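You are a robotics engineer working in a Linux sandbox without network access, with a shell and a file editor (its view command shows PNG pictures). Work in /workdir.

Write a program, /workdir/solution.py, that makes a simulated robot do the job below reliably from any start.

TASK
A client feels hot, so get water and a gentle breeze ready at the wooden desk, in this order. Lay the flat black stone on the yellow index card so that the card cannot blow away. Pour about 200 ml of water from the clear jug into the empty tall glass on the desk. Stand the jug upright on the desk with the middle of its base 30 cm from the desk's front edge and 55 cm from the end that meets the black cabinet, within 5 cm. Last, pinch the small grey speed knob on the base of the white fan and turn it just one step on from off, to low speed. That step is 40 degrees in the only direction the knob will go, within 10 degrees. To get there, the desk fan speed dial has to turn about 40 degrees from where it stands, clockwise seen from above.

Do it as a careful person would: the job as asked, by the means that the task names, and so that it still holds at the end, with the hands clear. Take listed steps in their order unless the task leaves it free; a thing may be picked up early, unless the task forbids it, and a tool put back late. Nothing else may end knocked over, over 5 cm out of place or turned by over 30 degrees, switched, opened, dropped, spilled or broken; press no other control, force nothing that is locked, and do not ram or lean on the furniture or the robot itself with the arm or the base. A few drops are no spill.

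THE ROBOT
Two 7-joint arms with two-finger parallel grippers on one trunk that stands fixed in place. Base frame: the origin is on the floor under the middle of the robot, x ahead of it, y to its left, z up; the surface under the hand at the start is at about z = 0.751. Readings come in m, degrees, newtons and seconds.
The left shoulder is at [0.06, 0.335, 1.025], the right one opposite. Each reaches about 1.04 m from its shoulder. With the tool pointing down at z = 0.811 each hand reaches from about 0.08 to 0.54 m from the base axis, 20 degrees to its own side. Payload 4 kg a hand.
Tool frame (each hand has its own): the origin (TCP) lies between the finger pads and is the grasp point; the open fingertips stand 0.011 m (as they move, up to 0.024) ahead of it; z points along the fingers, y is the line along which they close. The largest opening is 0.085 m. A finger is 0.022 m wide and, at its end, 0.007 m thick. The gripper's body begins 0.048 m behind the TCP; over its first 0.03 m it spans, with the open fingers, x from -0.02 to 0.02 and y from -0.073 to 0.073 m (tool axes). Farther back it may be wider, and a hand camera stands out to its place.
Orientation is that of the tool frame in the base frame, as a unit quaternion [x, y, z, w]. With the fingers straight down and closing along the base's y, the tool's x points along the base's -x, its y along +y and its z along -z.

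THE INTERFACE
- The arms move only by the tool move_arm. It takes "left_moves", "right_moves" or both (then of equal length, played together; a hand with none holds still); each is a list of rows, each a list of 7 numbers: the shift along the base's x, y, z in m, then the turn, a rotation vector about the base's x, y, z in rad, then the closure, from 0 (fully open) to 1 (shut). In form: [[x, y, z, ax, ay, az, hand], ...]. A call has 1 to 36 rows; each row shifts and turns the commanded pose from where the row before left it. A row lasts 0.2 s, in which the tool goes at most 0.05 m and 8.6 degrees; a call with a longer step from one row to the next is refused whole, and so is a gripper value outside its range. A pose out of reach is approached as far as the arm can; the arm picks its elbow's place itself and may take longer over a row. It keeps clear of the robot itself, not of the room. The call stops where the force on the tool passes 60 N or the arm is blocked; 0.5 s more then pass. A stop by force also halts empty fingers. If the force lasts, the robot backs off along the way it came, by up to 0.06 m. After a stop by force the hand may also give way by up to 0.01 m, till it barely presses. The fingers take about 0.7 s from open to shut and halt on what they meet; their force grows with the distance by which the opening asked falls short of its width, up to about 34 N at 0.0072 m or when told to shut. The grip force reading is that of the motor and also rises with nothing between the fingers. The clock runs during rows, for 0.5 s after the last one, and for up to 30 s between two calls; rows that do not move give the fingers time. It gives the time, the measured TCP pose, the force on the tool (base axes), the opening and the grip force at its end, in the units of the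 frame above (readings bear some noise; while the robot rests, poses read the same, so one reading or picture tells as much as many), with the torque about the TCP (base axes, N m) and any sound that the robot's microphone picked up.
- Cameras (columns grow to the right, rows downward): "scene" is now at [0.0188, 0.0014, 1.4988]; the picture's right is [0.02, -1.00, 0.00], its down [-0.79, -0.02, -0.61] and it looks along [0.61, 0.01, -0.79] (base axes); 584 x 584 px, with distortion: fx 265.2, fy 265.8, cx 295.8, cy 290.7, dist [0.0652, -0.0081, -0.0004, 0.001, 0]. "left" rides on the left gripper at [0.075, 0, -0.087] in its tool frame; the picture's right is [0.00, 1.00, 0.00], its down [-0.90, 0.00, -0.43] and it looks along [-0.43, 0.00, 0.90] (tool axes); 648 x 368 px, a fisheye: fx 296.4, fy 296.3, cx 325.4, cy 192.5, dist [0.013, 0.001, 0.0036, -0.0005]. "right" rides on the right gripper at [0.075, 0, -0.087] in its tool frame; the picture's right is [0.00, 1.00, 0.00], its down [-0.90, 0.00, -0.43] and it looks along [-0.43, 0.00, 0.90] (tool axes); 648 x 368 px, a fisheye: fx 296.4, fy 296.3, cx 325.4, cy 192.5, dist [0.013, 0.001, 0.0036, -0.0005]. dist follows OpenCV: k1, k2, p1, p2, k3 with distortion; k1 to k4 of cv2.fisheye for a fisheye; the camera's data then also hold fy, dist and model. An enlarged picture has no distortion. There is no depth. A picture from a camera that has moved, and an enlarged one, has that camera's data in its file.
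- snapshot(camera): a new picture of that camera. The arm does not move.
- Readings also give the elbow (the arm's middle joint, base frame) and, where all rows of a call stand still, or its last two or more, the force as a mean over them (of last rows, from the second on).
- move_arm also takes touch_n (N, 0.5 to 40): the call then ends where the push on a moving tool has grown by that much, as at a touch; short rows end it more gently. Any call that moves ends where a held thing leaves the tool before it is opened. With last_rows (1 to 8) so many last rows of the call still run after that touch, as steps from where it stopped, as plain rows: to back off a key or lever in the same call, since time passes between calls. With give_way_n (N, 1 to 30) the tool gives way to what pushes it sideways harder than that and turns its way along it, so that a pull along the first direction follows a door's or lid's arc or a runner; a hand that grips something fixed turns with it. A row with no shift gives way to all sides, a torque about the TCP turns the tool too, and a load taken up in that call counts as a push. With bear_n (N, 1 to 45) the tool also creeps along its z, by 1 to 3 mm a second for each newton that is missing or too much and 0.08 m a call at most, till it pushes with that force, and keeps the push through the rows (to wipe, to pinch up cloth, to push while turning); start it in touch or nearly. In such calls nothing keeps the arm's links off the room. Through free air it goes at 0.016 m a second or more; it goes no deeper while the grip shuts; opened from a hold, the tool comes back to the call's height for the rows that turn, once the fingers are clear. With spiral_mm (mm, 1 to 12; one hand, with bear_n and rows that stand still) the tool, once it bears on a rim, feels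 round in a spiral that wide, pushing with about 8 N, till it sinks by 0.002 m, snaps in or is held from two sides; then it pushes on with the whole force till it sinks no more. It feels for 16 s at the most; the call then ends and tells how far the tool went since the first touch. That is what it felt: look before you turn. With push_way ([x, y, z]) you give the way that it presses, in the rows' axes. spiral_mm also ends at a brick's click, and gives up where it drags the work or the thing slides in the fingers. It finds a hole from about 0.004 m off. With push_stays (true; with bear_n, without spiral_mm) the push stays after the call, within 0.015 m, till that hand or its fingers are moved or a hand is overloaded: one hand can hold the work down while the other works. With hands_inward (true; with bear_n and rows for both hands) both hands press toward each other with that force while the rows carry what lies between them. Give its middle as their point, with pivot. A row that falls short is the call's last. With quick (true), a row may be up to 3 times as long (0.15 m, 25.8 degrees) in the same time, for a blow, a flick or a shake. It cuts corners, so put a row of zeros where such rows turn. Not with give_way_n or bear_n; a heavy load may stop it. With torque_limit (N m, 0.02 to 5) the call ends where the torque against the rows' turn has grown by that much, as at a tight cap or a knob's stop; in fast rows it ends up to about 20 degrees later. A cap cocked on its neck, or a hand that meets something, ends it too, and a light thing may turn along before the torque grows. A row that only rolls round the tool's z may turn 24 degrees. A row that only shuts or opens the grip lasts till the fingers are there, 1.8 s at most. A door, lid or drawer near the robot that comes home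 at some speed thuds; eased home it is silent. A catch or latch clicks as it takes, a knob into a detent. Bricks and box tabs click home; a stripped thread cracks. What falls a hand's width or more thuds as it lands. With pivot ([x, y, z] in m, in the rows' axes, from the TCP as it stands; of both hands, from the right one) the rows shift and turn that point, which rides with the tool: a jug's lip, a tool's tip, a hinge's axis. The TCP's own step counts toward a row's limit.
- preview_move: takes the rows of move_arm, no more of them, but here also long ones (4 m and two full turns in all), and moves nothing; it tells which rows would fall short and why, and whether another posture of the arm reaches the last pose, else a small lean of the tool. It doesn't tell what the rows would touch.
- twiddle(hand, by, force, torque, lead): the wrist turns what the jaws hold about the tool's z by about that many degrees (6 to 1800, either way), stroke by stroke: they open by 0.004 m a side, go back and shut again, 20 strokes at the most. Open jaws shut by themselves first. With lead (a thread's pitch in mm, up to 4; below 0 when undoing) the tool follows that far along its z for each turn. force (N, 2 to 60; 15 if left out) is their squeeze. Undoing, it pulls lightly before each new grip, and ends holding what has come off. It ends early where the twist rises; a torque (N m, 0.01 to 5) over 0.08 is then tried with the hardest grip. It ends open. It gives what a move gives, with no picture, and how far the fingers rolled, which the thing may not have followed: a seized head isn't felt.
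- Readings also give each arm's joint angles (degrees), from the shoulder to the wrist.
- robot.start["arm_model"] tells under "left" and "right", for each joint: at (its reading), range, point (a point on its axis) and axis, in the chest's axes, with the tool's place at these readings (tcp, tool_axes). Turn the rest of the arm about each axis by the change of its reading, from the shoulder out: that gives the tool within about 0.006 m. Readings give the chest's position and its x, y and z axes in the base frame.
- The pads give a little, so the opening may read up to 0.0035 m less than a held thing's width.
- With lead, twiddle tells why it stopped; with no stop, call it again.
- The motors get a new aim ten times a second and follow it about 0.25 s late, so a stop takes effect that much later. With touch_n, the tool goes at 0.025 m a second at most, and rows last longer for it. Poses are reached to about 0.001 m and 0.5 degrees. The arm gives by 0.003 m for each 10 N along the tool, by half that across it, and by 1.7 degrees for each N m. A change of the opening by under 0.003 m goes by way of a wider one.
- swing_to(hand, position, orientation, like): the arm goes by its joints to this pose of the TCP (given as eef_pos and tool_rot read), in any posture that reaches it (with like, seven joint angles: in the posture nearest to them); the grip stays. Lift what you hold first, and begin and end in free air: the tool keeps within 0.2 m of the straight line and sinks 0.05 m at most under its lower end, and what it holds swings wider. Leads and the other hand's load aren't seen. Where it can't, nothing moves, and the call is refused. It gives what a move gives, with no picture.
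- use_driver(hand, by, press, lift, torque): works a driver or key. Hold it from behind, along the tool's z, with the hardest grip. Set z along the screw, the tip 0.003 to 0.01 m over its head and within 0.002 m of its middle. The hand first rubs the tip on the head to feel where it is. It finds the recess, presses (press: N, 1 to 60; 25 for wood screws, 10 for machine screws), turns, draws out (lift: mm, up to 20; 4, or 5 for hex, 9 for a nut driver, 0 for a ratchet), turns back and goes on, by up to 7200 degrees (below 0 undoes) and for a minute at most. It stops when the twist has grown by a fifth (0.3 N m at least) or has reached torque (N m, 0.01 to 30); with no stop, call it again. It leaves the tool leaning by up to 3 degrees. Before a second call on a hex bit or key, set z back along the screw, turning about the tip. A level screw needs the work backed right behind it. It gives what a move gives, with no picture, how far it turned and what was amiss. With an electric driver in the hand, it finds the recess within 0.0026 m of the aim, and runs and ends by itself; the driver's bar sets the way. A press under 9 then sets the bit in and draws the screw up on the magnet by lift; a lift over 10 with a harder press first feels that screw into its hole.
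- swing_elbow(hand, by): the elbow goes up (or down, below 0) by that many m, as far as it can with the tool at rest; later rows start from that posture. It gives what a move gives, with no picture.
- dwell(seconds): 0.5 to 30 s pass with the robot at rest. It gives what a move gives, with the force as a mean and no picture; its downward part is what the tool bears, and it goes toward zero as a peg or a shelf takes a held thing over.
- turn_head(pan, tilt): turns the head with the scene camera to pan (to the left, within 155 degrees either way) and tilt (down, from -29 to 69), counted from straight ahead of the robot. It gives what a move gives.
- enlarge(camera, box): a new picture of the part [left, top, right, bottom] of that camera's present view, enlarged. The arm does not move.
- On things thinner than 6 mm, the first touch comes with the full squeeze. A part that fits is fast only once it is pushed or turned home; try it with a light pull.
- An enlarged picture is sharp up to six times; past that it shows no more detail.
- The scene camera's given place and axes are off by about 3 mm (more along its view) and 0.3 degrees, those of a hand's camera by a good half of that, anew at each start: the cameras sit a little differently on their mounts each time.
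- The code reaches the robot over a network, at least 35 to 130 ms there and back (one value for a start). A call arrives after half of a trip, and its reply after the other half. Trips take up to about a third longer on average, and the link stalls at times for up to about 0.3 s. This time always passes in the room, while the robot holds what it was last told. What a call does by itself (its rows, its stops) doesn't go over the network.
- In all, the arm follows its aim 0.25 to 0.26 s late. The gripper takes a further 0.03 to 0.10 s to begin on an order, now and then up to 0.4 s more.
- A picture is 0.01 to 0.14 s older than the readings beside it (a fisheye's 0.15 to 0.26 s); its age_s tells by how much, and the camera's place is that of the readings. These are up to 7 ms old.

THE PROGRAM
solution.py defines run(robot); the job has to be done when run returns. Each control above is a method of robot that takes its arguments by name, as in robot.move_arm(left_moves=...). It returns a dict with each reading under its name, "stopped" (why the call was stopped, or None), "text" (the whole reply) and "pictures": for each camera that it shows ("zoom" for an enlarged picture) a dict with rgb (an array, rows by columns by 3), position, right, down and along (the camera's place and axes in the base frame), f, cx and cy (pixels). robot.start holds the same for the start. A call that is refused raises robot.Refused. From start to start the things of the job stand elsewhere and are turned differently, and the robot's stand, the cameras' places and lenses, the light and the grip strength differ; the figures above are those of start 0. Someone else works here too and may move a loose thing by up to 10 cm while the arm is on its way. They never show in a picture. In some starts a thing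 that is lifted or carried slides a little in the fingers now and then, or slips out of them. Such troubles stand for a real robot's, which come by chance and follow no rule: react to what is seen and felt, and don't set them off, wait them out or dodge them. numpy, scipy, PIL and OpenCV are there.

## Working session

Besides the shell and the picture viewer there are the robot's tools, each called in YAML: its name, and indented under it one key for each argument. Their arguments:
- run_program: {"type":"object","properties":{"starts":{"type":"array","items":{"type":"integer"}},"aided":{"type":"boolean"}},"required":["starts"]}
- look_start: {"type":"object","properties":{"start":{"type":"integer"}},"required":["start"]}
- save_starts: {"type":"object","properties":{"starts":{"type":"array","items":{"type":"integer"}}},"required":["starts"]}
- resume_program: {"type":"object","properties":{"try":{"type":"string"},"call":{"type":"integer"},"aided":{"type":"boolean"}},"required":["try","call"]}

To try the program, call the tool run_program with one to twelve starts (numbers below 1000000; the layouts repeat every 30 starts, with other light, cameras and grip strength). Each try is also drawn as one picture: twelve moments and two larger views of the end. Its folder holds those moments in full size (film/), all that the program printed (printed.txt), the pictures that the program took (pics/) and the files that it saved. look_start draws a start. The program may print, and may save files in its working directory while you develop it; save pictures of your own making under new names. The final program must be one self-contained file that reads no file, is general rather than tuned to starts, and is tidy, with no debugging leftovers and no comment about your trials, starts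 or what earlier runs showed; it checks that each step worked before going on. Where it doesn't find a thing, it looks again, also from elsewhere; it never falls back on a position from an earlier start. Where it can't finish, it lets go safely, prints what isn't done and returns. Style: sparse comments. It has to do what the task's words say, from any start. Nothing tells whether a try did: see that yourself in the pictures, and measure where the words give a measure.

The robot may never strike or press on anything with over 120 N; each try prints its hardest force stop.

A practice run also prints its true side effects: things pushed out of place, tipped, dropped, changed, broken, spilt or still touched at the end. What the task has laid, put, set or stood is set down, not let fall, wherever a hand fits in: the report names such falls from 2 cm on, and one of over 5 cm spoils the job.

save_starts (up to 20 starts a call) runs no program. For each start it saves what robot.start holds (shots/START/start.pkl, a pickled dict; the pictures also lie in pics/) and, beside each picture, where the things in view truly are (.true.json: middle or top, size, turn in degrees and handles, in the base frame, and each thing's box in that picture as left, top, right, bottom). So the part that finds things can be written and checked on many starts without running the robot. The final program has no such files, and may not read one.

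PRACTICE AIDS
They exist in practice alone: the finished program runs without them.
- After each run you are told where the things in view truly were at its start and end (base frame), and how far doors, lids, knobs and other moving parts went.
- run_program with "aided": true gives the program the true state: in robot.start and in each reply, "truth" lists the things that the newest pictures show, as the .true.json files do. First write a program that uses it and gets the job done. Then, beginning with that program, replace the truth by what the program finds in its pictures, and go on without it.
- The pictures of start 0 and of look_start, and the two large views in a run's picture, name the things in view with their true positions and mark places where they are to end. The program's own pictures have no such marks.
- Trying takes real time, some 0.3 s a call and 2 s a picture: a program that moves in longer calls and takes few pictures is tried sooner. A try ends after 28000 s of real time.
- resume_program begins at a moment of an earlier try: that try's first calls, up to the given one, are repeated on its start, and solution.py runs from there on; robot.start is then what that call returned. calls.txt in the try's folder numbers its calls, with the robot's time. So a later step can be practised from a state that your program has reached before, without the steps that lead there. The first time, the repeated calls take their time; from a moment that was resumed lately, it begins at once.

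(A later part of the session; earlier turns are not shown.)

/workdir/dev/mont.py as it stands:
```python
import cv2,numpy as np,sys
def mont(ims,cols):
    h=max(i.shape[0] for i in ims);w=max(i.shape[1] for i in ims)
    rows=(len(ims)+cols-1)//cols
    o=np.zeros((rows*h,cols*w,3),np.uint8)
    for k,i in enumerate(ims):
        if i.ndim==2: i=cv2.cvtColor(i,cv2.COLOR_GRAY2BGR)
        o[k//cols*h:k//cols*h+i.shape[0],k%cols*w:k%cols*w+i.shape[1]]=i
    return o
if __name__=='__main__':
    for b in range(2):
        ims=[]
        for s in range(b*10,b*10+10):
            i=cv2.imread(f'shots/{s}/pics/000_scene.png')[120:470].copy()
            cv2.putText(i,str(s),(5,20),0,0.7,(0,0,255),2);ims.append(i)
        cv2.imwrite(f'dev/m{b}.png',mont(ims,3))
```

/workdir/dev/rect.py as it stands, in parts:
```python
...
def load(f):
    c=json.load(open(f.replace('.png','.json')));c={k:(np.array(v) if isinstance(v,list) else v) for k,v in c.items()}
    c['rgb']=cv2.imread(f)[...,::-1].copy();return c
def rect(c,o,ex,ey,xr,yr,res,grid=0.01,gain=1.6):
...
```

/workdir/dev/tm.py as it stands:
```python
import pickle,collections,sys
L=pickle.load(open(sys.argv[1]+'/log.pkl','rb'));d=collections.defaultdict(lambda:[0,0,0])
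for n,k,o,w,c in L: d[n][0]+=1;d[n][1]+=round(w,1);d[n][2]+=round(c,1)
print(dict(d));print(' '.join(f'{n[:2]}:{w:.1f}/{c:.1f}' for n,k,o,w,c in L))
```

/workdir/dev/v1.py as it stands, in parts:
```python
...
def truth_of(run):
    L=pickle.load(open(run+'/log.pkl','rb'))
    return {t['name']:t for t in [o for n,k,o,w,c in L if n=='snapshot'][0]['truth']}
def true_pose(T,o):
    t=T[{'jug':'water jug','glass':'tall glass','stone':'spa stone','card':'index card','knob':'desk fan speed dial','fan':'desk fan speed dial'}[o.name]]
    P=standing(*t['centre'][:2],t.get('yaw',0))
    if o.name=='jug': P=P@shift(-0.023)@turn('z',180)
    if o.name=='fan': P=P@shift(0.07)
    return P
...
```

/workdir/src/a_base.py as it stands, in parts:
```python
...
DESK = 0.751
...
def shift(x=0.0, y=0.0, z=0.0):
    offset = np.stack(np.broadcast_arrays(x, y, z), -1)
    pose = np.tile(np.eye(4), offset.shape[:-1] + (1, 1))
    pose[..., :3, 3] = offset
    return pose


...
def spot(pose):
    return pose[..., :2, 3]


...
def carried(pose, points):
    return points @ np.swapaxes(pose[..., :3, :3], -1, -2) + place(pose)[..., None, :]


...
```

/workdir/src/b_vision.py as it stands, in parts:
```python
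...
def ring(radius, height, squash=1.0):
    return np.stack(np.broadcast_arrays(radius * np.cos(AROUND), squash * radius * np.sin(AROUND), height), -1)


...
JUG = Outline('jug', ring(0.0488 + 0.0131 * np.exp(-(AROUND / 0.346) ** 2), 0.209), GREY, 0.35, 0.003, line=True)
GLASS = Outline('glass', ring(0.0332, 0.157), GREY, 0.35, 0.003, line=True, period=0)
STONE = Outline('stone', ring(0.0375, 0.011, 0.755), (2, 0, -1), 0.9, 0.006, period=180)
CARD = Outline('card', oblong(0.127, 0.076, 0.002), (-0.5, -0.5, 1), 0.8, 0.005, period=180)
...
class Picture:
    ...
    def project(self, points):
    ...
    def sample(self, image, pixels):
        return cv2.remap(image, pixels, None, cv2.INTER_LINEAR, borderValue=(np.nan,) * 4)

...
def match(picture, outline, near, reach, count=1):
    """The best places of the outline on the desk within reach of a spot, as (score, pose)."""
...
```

View /workdir/dev/a.png

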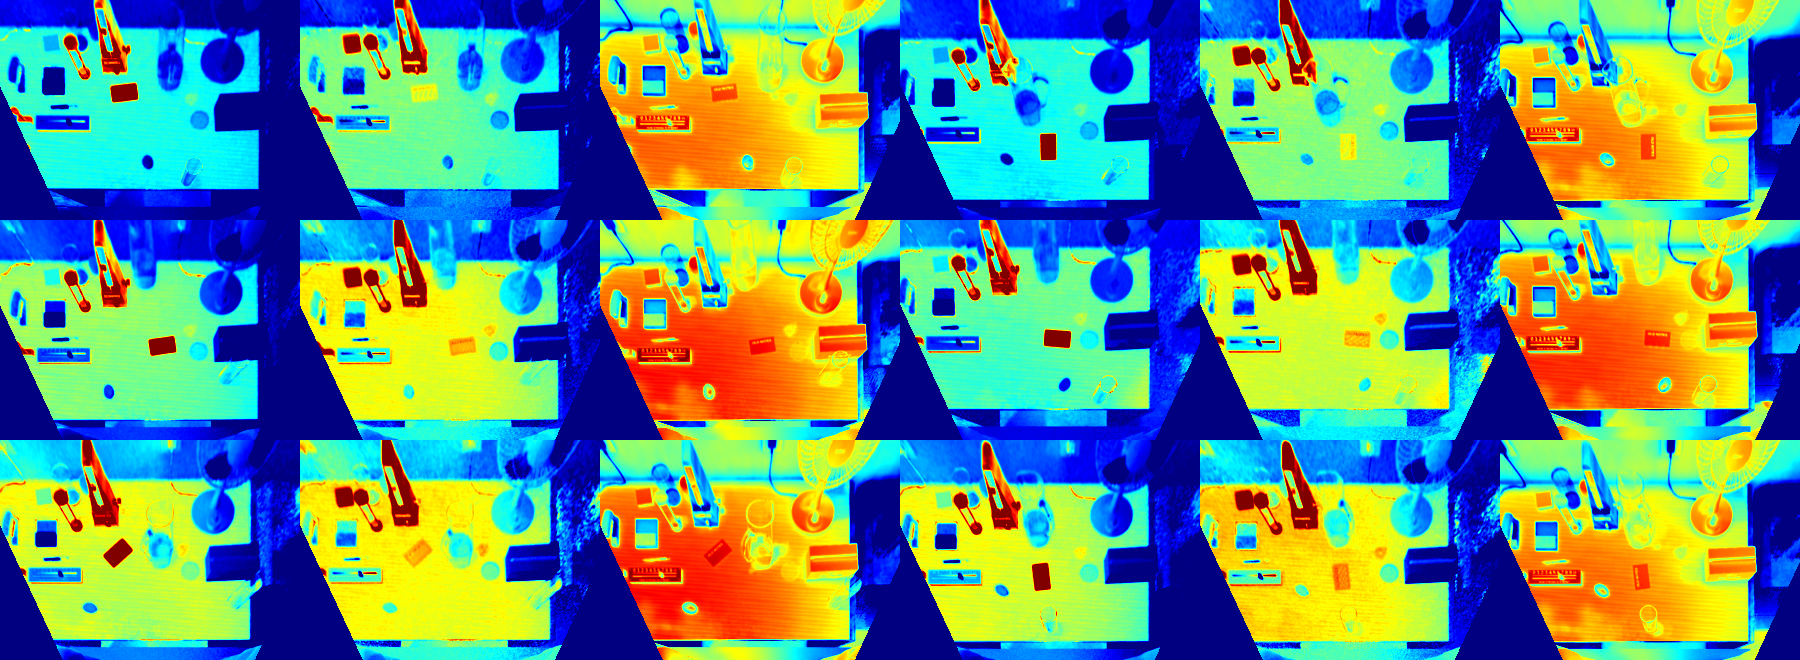

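```bash
cd /workdir; cat > src/c_desk.py <<'E'


class Desk:
    """The desk's edges and a rough height map of what stands on it, from one picture of the head camera."""
    CELL = 0.005
    LOW = (0.1, -0.75)
    HEIGHTS = (0.02, 0.05, 0.1, 0.24)

    def __init__(self, picture, loose):
        x, y = np.meshgrid(*(np.arange(low, low + size, self.CELL) for low, size in zip(self.LOW, (1.1, 1.6))),
                           indexing='ij')
        cells = np.dstack([x, y, np.full_like(x, DESK)])
        light = picture.sample(cv2.GaussianBlur(picture.light, (0, 0), 1), picture.project(cells))
        warmth = light[..., 0] - light[..., 2]
        middle = (abs(x - 0.5) < 0.2) & (abs(y) < 0.35)
        redder = warmth - np.nanmedian(warmth[middle])
        darker = np.nanmedian(light[middle, 1]) - light[..., 1]
        wood = ndimage.binary_opening((abs(redder - 0.03) < 0.14) & (darker < 1.1), iterations=2)
        labels, _ = ndimage.label(wood)
        wood = labels == np.bincount(labels[wood]).argmax()

        columns, rows = wood.sum(0) > 30, wood.sum(1) > 30
        columns &= abs(y[0]) < 0.4
        front = np.array(stats.siegelslopes(np.where(wood, x, 9).min(0)[columns], y[0, columns]))
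        self.inward = np.array([1, -front[0]]) / np.hypot(1, front[0])
        self.leftward = np.array([-self.inward[1], self.inward[0]])
        depth, along = cells[..., :2] @ self.inward, cells[..., :2] @ self.leftward
        self.front = np.median(np.where(wood, depth, 9).min(0)[columns])
        self.back = np.percentile(np.where(wood, depth, 0).max(0)[columns], 70)
        self.end = np.percentile(np.where(wood, along, 9).min(1)[rows], 25)

        for pose, radius, height in loose:
            column = np.concatenate([ring(radius, 0), ring(radius, height)])
            points = carried(pose, column)
            shadow = picture.eye + (points - picture.eye) * (DESK - picture.eye[2]) / (points - picture.eye)[:, 2:]
            hull = cv2.convexHull(np.int32((shadow[:, 1::-1] - self.LOW[::-1]) / self.CELL))
            covered = cv2.fillConvexPoly(np.zeros(x.shape, np.uint8), hull, 1) > 0
            wood |= covered & ((height < 0.05) | (redder < 0.2))
        top = (depth > self.front + 0.01) & (depth < self.back - 0.01) & (along > self.end + 0.01)
        things = ndimage.binary_opening(~wood & top & np.isfinite(warmth))

        # A thing is no taller than its silhouette allows; only those that reach up to the wall count as tall.
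        labels, _ = ndimage.label(things)
        tall = things & np.isin(labels, labels[depth > self.back - 0.03])
        self.gaps = []
        for below in (0,) + self.HEIGHTS[:-1]:
            stretch = (picture.eye[2] - DESK) / (picture.eye[2] - DESK - below)
            behind = picture.eye[:2] + (cells[..., :2] - picture.eye[:2]) * stretch
            things = things & self.lookup(~wood, behind) & (tall if below == self.HEIGHTS[-2] else True)
            self.gaps.append(ndimage.distance_transform_edt(~things) * self.CELL)

    def lookup(self, grid, spots):
        index = np.clip(np.rint((spots - self.LOW) / self.CELL).astype(int), 0, np.array(grid.shape[:2]) - 1)
        return grid[index[..., 0], index[..., 1]]

    def at(self, from_front, from_end):
        return (self.front + from_front) * self.inward + (self.end + from_end) * self.leftward

    def room(self, points):
        """How far the points are from the wall and from the things that stay where they are."""
        gaps = self.lookup(np.dstack(self.gaps), points[..., :2])
        above = np.maximum(points[..., 2:] - DESK - self.HEIGHTS, 0)
        return np.minimum(np.hypot(gaps, above).min(-1), self.back + 0.03 - points[..., :2] @ self.inward)
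E
cat > dev/d2.py <<'E'
from v1 import *
exec(open('/workdir/src/c_desk.py').read())
ims=[]
for run in sorted(glob.glob('/workdir/runs/009_*')):
    pic=Picture(load(run+'/pics/005_zoom.png'));T=truth_of(run)
    P={o.name:match(pic,o,spot(true_pose(T,o)),0.03)[0][1] for o in (JUG,GLASS,STONE,CARD)}
    t=time.time()
    d=Desk(pic,[(P['jug']@shift(-0.02),0.1,0.21),(P['glass'],0.045,0.16),(P['stone'],0.05,0.02),(P['card'],0.08,0.002)])
    top=np.array(T['desk']['top'][:2])
    print(run[-2:],round(time.time()-t,2),d.inward,np.array([d.front,d.back,d.end])-(top-(0.72,0.297))[[0,0,1]],d.at(0.3,0.55)-(top-(0.22,0.25)))
    H=sum((g==0)*60 for g in d.gaps)
    ims.append(cv2.resize(cv2.applyColorMap(H[::-1,::-1].astype(np.uint8),cv2.COLORMAP_JET),None,fx=2,fy=2,interpolation=0))
    far=Picture(load(run+'/pics/006_zoom.png'))
    for o in (GLASS,JUG,STONE): print('   ',o.name,[(round(float(s),2),spot(Q).round(2)) for s,Q in match(pic,o,(0.6,0),0.48,4)],'far',[(round(float(s),2),spot(Q).round(2)) for s,Q in match(far,o,(0.75,0.05),0.35,2)])
cv2.imwrite('/workdir/dev/a.png',mont(ims,3))
E
cd dev; python3 d2.py | sed 's/array//g'
```

```text
32 0.06 [ 1. -0.] [ 0.205  1.    -0.445] [0.005 0.058]
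    glass [(0.87, ([ 0.3 , -0.14])), (0.44, ([0.77, 0.31])), (0.42, ([0.88, 0.35])), (0.28, ([0.49, 0.38]))] far [(0.28, ([0.77, 0.31])), (0.27, ([ 0.81, -0.13]))]
    jug [(0.61, ([ 0.79, -0.05])), (0.26, ([ 0.76, -0.13])), (0.22, ([ 1.01, -0.42])), (0.2, ([ 0.98, -0.46]))] far [(0.76, ([ 0.79, -0.05])), (0.26, ([ 0.76, -0.13]))]
    stone [(0.84, ([0.38, 0.06])), (0.78, ([0.96, 0.38])), (0.55, ([0.83, 0.25])), (0.53, ([1.06, 0.37]))] far [(0.59, ([0.83, 0.25])), (0.58, ([0.84, 0.18]))]
33 0.05 [ 1. -0.] [ 0.2    1.    -0.445] [0.    0.058]
    glass [(0.88, ([ 0.3 , -0.24])), (0.44, ([0.73, 0.35])), (0.4, ([0.83, 0.4 ])), (0.28, ([0.61, 0.47]))] far [(0.27, ([0.51, 0.12])), (0.24, ([ 0.77, -0.09]))]
    jug [(0.59, ([0.62, 0.15])), (0.34, ([ 0.72, -0.09])), (0.25, ([ 0.76, -0.25])), (0.22, ([0.73, 0.37]))] far [(0.67, ([0.61, 0.15])), (0.32, ([ 0.72, -0.09]))]
    stone [(0.87, ([0.39, 0.26])), (0.71, ([0.9 , 0.43])), (0.55, ([ 0.48, -0.46])), (0.55, ([ 0.7 , -0.46]))] far [(0.52, ([0.78, 0.3 ])), (0.5, ([0.85, 0.28]))]
34 0.08 [ 1. -0.] [ 0.205  0.985 -0.435] [0.005 0.068]
    glass [(0.75, ([ 0.4 , -0.32])), (0.45, ([0.82, 0.35])), (0.35, ([0.72, 0.31])), (0.26, ([0.64, 0.16]))] far [(0.23, ([ 0.76, -0.13])), (0.23, ([0.95, 0.09]))]
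    jug [(0.58, ([0.9 , 0.07])), (0.32, ([ 0.72, -0.12])), (0.24, ([ 0.75, -0.26])), (0.18, ([ 0.73, -0.37]))] far [(0.75, ([0.89, 0.07])), (0.31, ([ 0.72, -0.12]))]
    stone [(0.85, ([0.33, 0.25])), (0.76, ([0.89, 0.38])), (0.52, ([1.  , 0.37])), (0.49, ([ 0.51, -0.39]))] far [(0.54, ([0.78, 0.18])), (0.49, ([0.9 , 0.37]))]
36 0.05 [ 1. -0.] [ 0.205  0.975 -0.445] [0.005 0.058]
    glass [(0.94, ([ 0.3 , -0.19])), (0.47, ([0.77, 0.35])), (0.44, ([0.88, 0.4 ])), (0.26, ([0.65, 0.47]))] far [(0.29, ([0.98, 0.06])), (0.25, ([ 0.81, -0.09]))]
    jug [(0.64, ([0.93, 0.06])), (0.36, ([ 0.76, -0.09])), (0.25, ([0.83, 0.01])), (0.23, ([ 0.91, -0.19]))] far [(0.76, ([0.93, 0.06])), (0.32, ([ 0.76, -0.09]))]
    stone [(0.84, ([ 0.37, -0.03])), (0.74, ([0.96, 0.43])), (0.6, ([ 0.76, -0.46])), (0.58, ([1.06, 0.43]))] far [(0.6, ([0.84, 0.23])), (0.59, ([0.83, 0.3 ]))]
42 0.06 [ 1. -0.] [ 0.2    0.995 -0.445] [0.    0.058]
    glass [(0.34, ([ 0.38, -0.37])), (0.3, ([0.82, 0.39])), (0.23, ([ 0.81, -0.3 ])), (0.22, ([ 0.5, -0. ]))] far [(0.28, ([ 0.5, -0. ])), (0.22, ([ 0.77, -0.09]))]
    jug [(0.7, ([ 0.6, -0. ])), (0.3, ([ 0.72, -0.09])), (0.24, ([ 0.76, -0.26])), (0.21, ([ 0.92, -0.39]))] far [(0.9, ([ 0.6, -0. ])), (0.3, ([ 0.72, -0.09]))]
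    stone [(0.87, ([0.35, 0.34])), (0.73, ([0.9 , 0.42])), (0.59, ([ 0.7 , -0.47])), (0.56, ([1.  , 0.41]))] far [(0.58, ([0.78, 0.22])), (0.49, ([ 0.99, -0.18]))]
43 0.08 [ 1. -0.] [ 0.195  0.97  -0.43 ] [-0.005  0.073]
    glass [(0.77, ([0.26, 0.04])), (0.44, ([0.8 , 0.39])), (0.25, ([ 0.8 , -0.29])), (0.22, ([ 0.76, -0.09]))] far [(0.22, ([ 0.75, -0.09])), (0.21, ([0.76, 0.1 ]))]
    jug [(0.54, ([0.71, 0.11])), (0.31, ([ 0.71, -0.09])), (0.24, ([0.72, 0.35])), (0.23, ([ 0.74, -0.25]))] far [(0.66, ([0.71, 0.11])), (0.31, ([ 0.71, -0.09]))]
    stone [(0.86, ([0.44, 0.28])), (0.74, ([0.89, 0.43])), (0.57, ([ 0.69, -0.46])), (0.55, ([ 0.47, -0.46]))] far [(0.56, ([0.77, 0.23])), (0.45, ([0.83, 0.28]))]
46 0.06 [ 1. -0.] [ 0.195  0.985 -0.44 ] [-0.005  0.063]
    glass [(0.81, ([ 0.28, -0.21])), (0.37, ([0.82, 0.4 ])), (0.33, ([0.72, 0.35])), (0.27, ([ 0.82, -0.32]))] far [(0.22, ([ 0.76, -0.09])), (0.22, ([0.93, 0.06]))]
    jug [(0.55, ([0.86, 0.04])), (0.33, ([ 0.72, -0.09])), (0.24, ([ 0.94, -0.34])), (0.22, ([ 0.76, -0.24]))] far [(0.75, ([0.86, 0.04])), (0.31, ([ 0.72, -0.09]))]
    stone [(0.71, ([0.89, 0.43])), (0.59, ([ 0.7 , -0.46])), (0.59, ([ 0.47, -0.46])), (0.54, ([1.  , 0.42]))] far [(0.57, ([0.78, 0.23])), (0.52, ([0.77, 0.3 ]))]
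49 0.05 [ 1. -0.] [ 0.2    0.995 -0.45 ] [0.    0.053]
    glass [(0.69, ([ 0.32, -0.04])), (0.44, ([0.86, 0.35])), (0.22, ([ 1.07, -0.36])), (0.22, ([ 0.81, -0.13]))] far [(0.29, ([0.76, 0.31])), (0.23, ([ 0.81, -0.13]))]
    jug [(0.44, ([ 0.79, -0.  ])), (0.29, ([ 0.76, -0.13])), (0.19, ([ 0.99, -0.4 ])), (0.15, ([0.76, 0.31]))] far [(0.69, ([ 0.79, -0.  ])), (0.31, ([ 0.76, -0.13]))]
    stone [(0.77, ([0.51, 0.06])), (0.76, ([0.95, 0.37])), (0.54, ([0.82, 0.48])), (0.52, ([0.72, 0.48]))] far [(0.65, ([0.52, 0.06])), (0.52, ([0.95, 0.36]))]
```

View /workdir/dev/a.png

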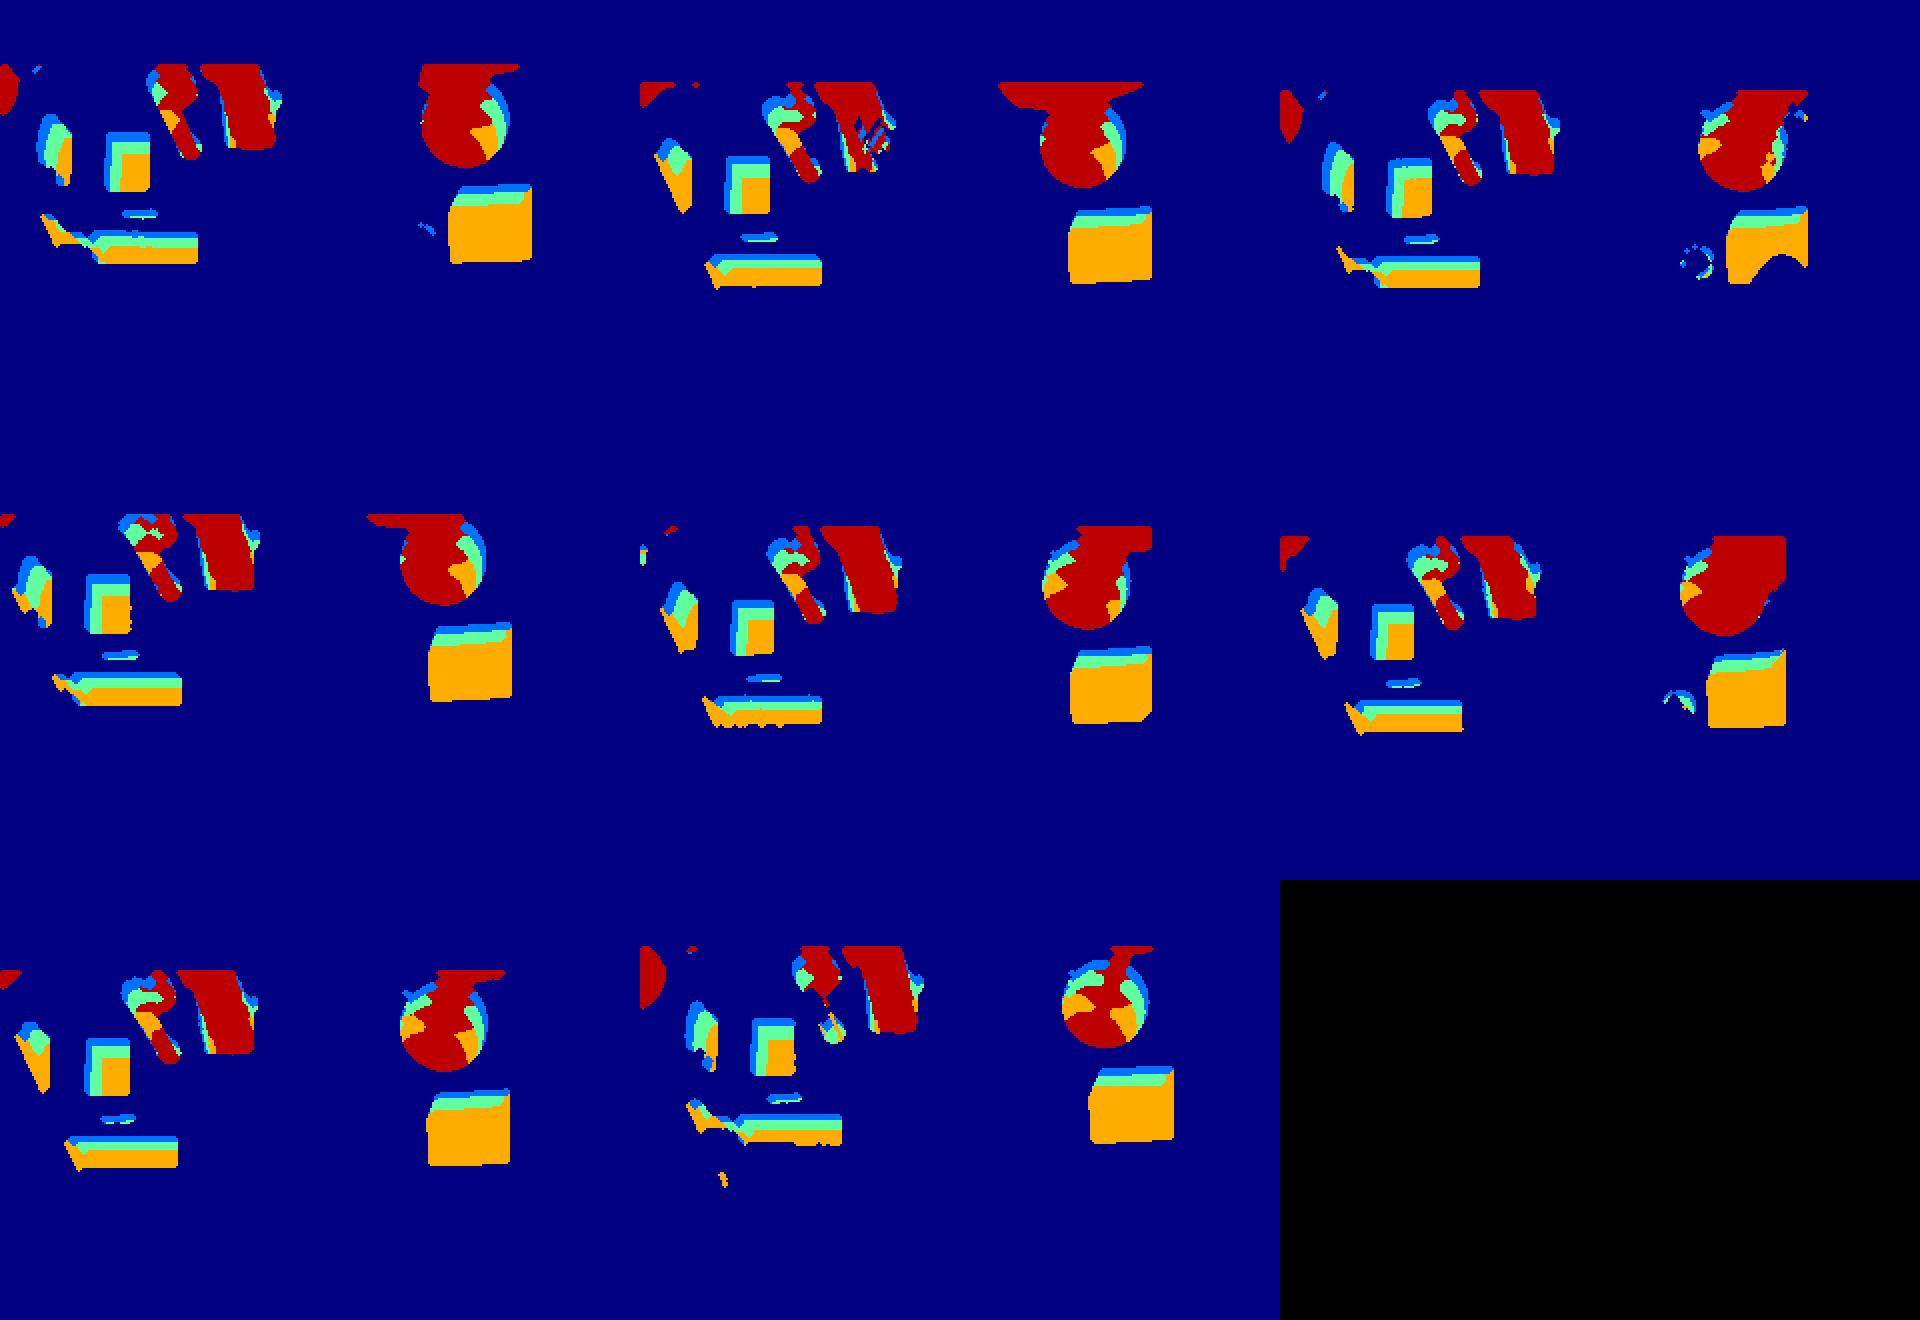

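View /workdir/start0/pics/000_scene.png

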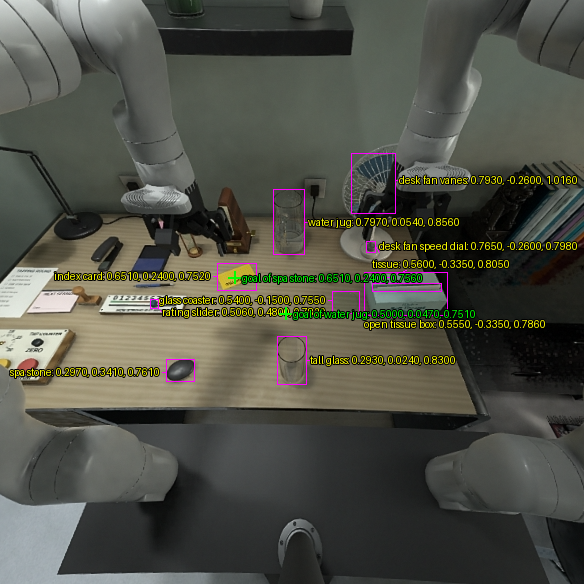

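```bash
cd /workdir; ls start0 start0/pics pics; cat start0/pics/000_scene.json | head -c 1500; python3 - <<'E'
import sys;sys.path.insert(0,'dev')
from rect import *
ims=[]
for r in ('33','42','46'):
    c=load(f'runs/009_start{r}/pics/007_zoom.png')
    ims.append(rect(c,[0,0,0.751],[0,-1,0],[1,0,0],(0.3,0.6),(0.1,0.5),0.0006,grid=0.01,gain=3))
cv2.imwrite('dev/a.png',mont(ims,3))
E
```

```text
pics:

start0:
pics

start0/pics:
000_left.json
000_left.png
000_right.json
000_right.png
000_scene.json
000_scene.png
{"position": [0.0188, 0.0014, 1.4988], "right": [0.0192, -0.9998, 0.0], "down": [-0.7919, -0.0152, -0.6105], "along": [0.6104, 0.0117, -0.792], "f": 265.2, "cx": 295.8, "cy": 290.7, "fy": 265.8, "dist": [0.0652, -0.0081, -0.0004, 0.001, 0], "model": "radial", "age_s": 0.053}
```

View /workdir/dev/a.png

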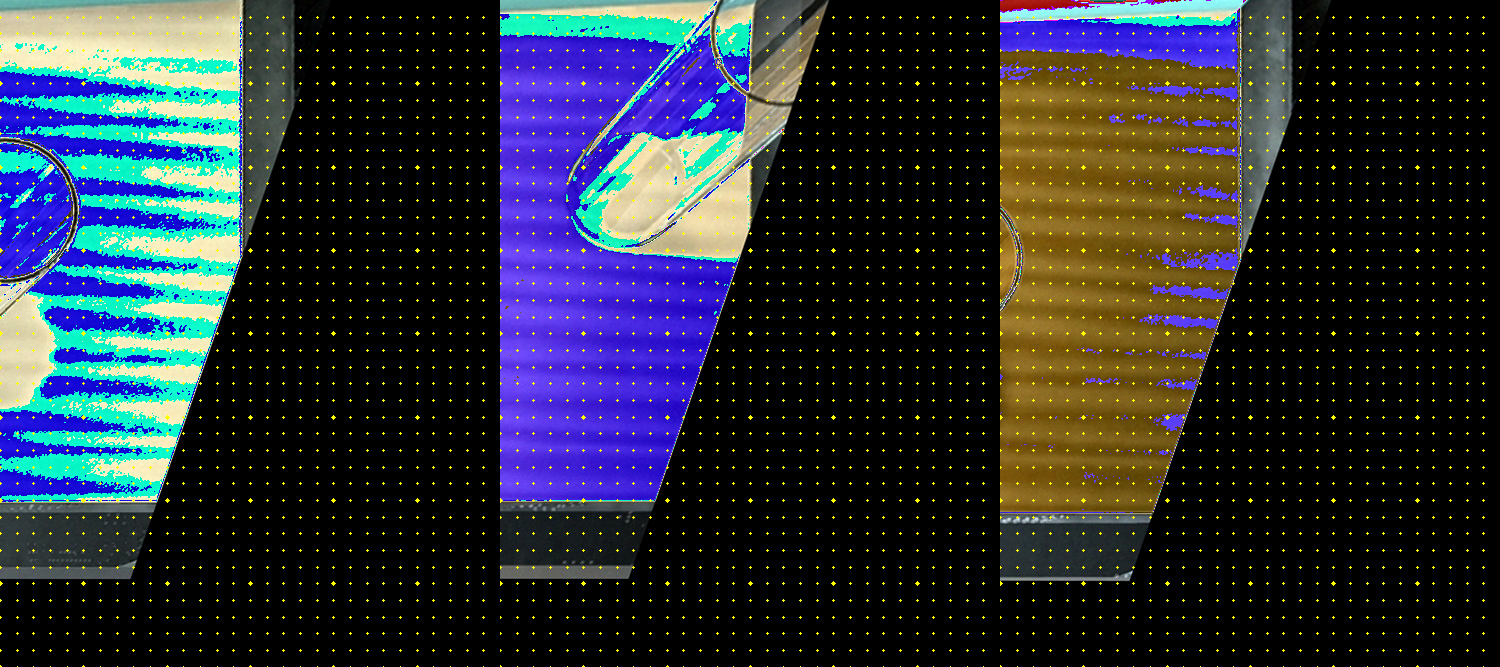

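```bash
cd /workdir; python3 - <<'E'
import sys;sys.path.insert(0,'dev')
from rect import *
c=load('start0/pics/000_scene.png')
print(project(c,[[0.5,0.047,0.751],[0.5,-0.047,0.751],[0.5,0.105,0.751]]))
ims=[cv2.resize(c['rgb'][290:335,270:490,::-1],None,fx=7,fy=7,interpolation=cv2.INTER_CUBIC)]
row=[]
for r in ('33','42','46'):
    c=load(f'runs/009_start{r}/pics/005_zoom.png');c['rgb']=(255*(c['rgb']/255.)**0.5).astype(np.uint8)
    row.append(rect(c,[0,0,0.751],[0,-1,0],[1,0,0],(0.35,0.65),(0.1,1.05),0.001,grid=0.05,gain=1.2))
r=np.hstack(row);ims.append(r)
W=max(i.shape[1] for i in ims)
cv2.imwrite('dev/a.png',np.vstack([np.pad(i,((0,0),(0,W-i.shape[1]),(0,0))) for i in ims]))
E
```

```text
[[284.92312239 313.12846015]
 [313.07839469 313.59418147]
 [267.57907057 312.85678238]]
```

View /workdir/dev/a.png

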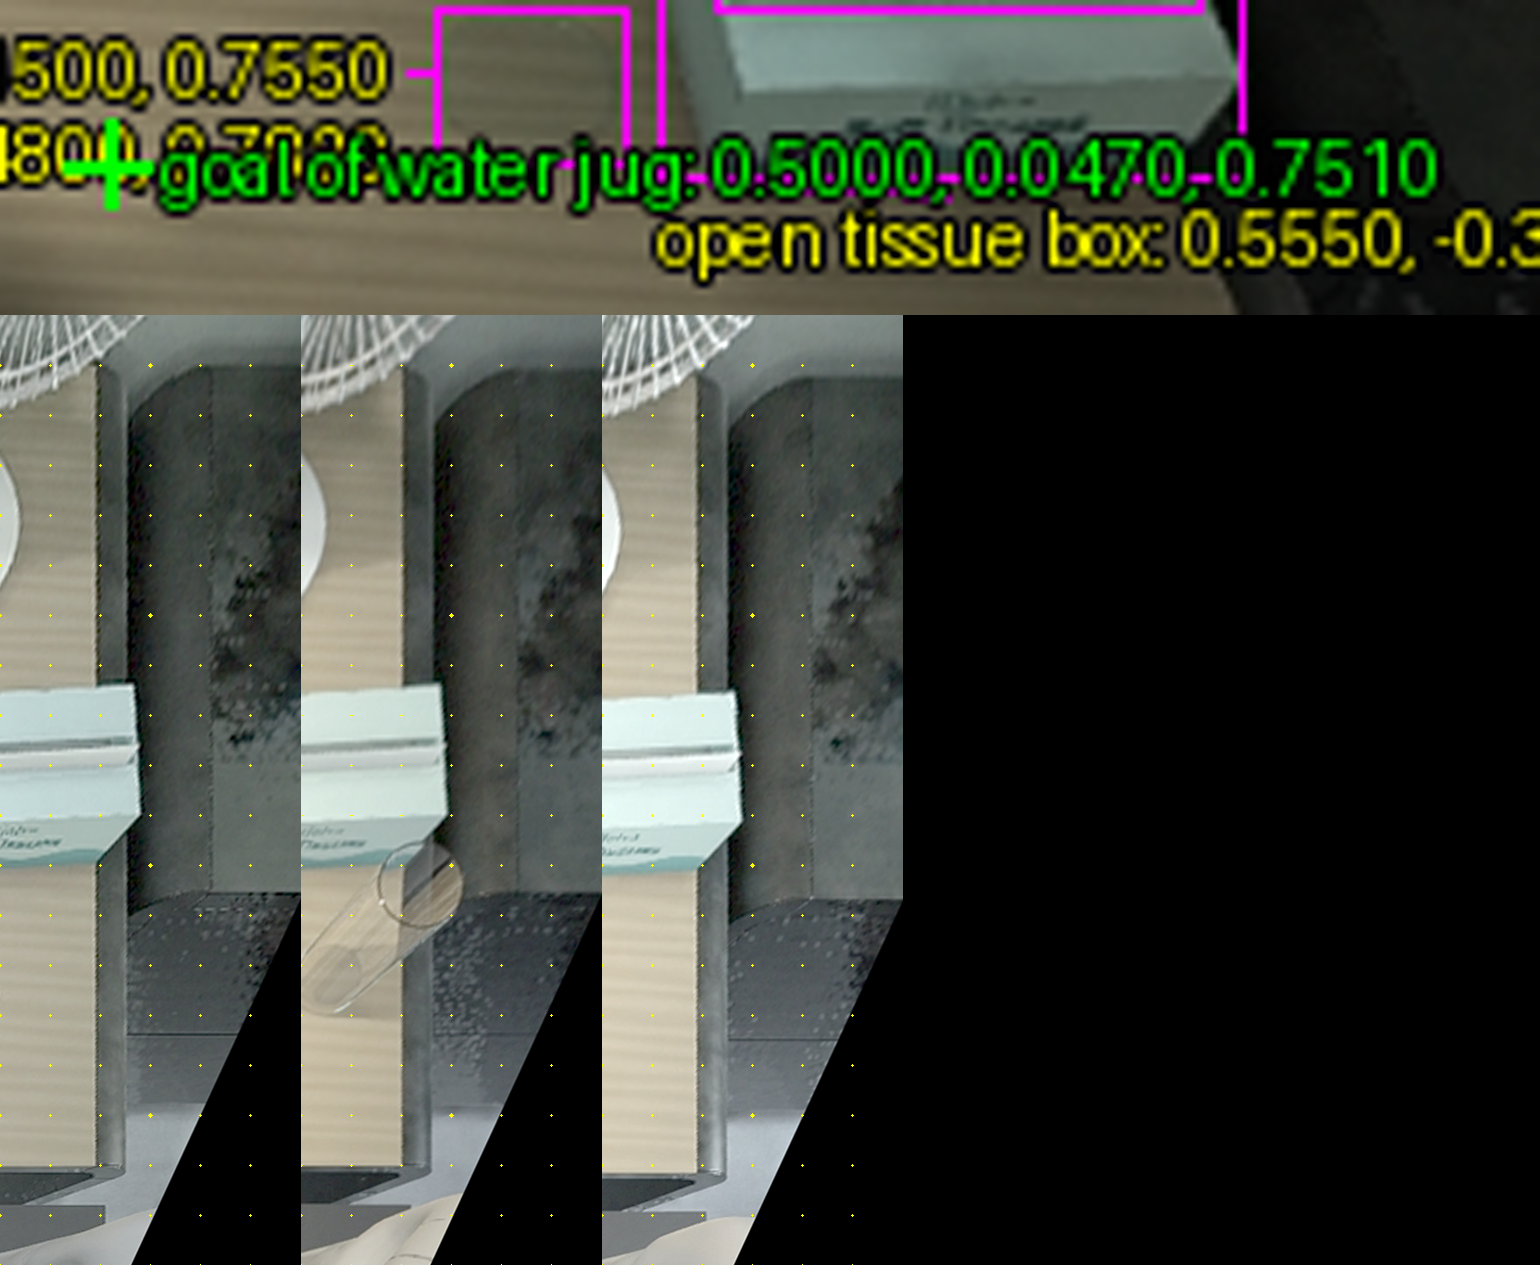

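```bash
cd /workdir; cut -c1-250 runs/008_start11/printed.txt | tail -n +32 | sed 's/\[\[.*//' ; python3 dev/tm.py runs/008_start11 | tail -1 | tr ' ' '\n' | tail -42 | tr '\n' ' '
```

```text
t64 None p [0.5595, -0.0892, 1.0572] F [0.0, 0.0, -14.7] T [0.02, 0.04, 0.0] o 0.0149 30.2 | [0.551, -0.099, 0.974] 41.0 62 
  dwell None p [0.5593, -0.0893, 1.057] F [-0.06, 0.16, -15.22] T [-0.01, 0.06, -0.02] o 0.0149 29.7 | [0.551, -0.099, 0.974] 41.0 62 
t67 None p [0.5549, -0.0928, 1.064] F [0.3, -0.4, -15.6] T [-0.03, 0.13, 0.0] o 0.0149 29.9 | [0.549, -0.1, 0.98] 41.0 64 
  dwell None p [0.5547, -0.0927, 1.0642] F [0.0, -0.08, -15.21] T [-0.03, 0.11, -0.05] o 0.0149 30.3 | [0.549, -0.1, 0.98] 41.0 64 
t70 None p [0.5492, -0.0965, 1.0717] F [1.0, 0.0, -14.0] T [-0.04, 0.17, -0.02] o 0.0149 30.1 | [0.547, -0.102, 0.987] 43.0 67 
  dwell None p [0.5492, -0.0966, 1.0717] F [0.03, 0.07, -14.83] T [-0.1, 0.17, 0.02] o 0.0149 29.7 | [0.547, -0.101, 0.987] 42.0 67 
  dwell None p [0.5492, -0.0966, 1.0718] F [-0.16, 0.08, -14.72] T [-0.05, 0.17, 0.0] o 0.0149 29.8 | [0.547, -0.101, 0.987] 42.0 67 
t73 None p [0.544, -0.1005, 1.0775] F [1.3, -0.2, -14.4] T [-0.12, 0.23, 0.0] o 0.0149 29.8 | [0.546, -0.103, 0.993] 44.0 70 
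  dwell None p [0.5442, -0.1002, 1.0774] F [-0.05, 0.09, -14.14] T [-0.12, 0.19, 0.0] o 0.0149 30.2 | [0.546, -0.103, 0.993] 44.0 70 
  dwell None p [0.5441, -0.1002, 1.0775] F [0.11, -0.13, -13.95] T [-0.11, 0.21, -0.01] o 0.0149 29.7 | [0.546, -0.103, 0.993] 44.0 70 
t76 None p [0.5378, -0.1044, 1.0849] F [0.2, 0.0, -14.4] T [-0.15, 0.23, -0.01] o 0.0149 29.9 | [0.543, -0.105, 1.001] 45.0 73 
  dwell None p [0.5379, -0.1043, 1.0851] F [0.02, -0.12, -13.24] T [-0.12, 0.27, 0.0] o 0.0149 29.8 | [0.543, -0.104, 1.001] 45.0 73 
  dwell None p [0.5379, -0.1043, 1.0852] F [-0.07, -0.04, -12.97] T [-0.15, 0.27, 0.0] o 0.0149 30.0 | [0.543, -0.104, 1.001] 45.0 73 
end None p [0.5379, -0.1043, 1.0852] F [-0.07, -0.04, -12.97] T [-0.15, 0.27, 0.0] o 0.0149 30.0 q [13.2, 36.6, -48.2, 123.0, -22.9, -62.7, 105.2] el [0.3026, 0.2799, 1.365] | [0.543, -0.104, 1.001] 45.0 73 
{'name': 'tall glass', 'centre': [0.431, -0.177, 0.83], 'size': [0.069, 0.068, 0.158], 'yaw': 12.0, 'tilt': 0, 'foot_top_z': [0.751, 0.909]} {'name': 'water jug', 'centre': [0.543, -0.104, 1.001], 'size': [0.175, 0.119, 0.21], 'yaw': 45.0, 'tilt': 73
t45 None p [0.5896, -0.0674, 1.0181] F [0.2, 0.9, -12.0] T [0.26, -0.33, -0.03] o 0.0149 30.2 q [-6.4, 48.7, -58.7, 119.5, -11.9, -47.4, 86.0] el [0.369, 0.373, 1.3088] | [0.56, -0.092, 0.943] 39.0 43 
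dwell None p [0.5897, -0.0674, 1.0182] F [-0.01, 0.05, -12.98] T [0.25, -0.31, 0.0] o 0.0149 30.2 | [0.56, -0.092, 0.943] 39.0 43 
t20 None p [0.6314, -0.0392, 0.9795] F [-0.7, 0.0, -12.6] T [0.55, -0.71, -0.01] o 0.0159 29.8 q [-19.0, 60.7, -66.4, 111.5, -7.1, -28.9, 75.1] el [0.4014, 0.4568, 1.238] | [0.583, -0.078, 0.923] 39.0 23 
up None p [0.6776, 0.0784, 0.94] F [-0.1, 0.1, -13.0] T [0.4, -0.94, 0.03] o 0.0191 29.8 | [0.611, 0.05, 0.897] 25.0 12 
down None p [0.6769, 0.0789, 0.9107] F [0.6, 0.3, -12.4] T [0.44, -0.95, 0.01] o 0.0191 30.0 | [0.611, 0.05, 0.869] 25.0 12 
down None p [0.6789, 0.0808, 0.8988] F [2.9, 3.6, -3.3] T [0.11, -0.5, -0.08] o 0.0173 30.1 | [0.61, 0.048, 0.864] 27.0 7 
down None p [0.6791, 0.0805, 0.8898] F [2.4, 4.3, -1.3] T [-0.09, -0.56, -0.01] o 0.0154 29.7 | [0.609, 0.046, 0.86] 27.0 4 
open None p [0.6793, 0.0803, 0.8893] F [0.1, -0.13, -2.49] T [-0.01, 0.01, 0.02] o 0.0384 0.2 | [0.611, 0.049, 0.856] 22.0 0 
off None p [0.6445, 0.1665, 0.9144] F [0.2, 0.4, -0.9] T [0.0, 0.01, 0.0] o 0.0384 0.0 | [0.611, 0.049, 0.856] 22.0 0 
mo:9.0/2.7 mo:6.8/3.2 en:3.0/0.0 dw:19.4/6.8 mo:12.1/2.2 dw:7.3/3.6 mo:7.1/2.2 dw:9.5/3.6 mo:11.7/1.5 dw:19.9/3.6 mo:13.6/1.5 dw:19.4/3.7 mo:17.3/1.4 dw:20.1/3.7 mo:19.5/1.4 dw:21.3/3.6 mo:17.8/1.5 dw:90.1/3.6 en:7.1/0.0 dw:78.5/3.8 mo:40.8/1.4 dw:96.6/3.7 en:5.4/0.0 dw:68.4/3.8 mo:40.4/1.6 dw:81.0/3.6 en:6.7/0.0 dw:81.0/3.8 mo:42.3/3.8 dw:23.5/6.6 mo:12.3/2.4 mo:10.3/2.5 mo:10.1/2.2 mo:6.6/1.5 mo:6.3/1.2 mo:11.9/2.1 mo:9.3/2.4 en:2.8/0.0 tu:4.7/2.0 sn:2.7/0.0 tu:7.3/2.7 sn:3.6/0.0 
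```

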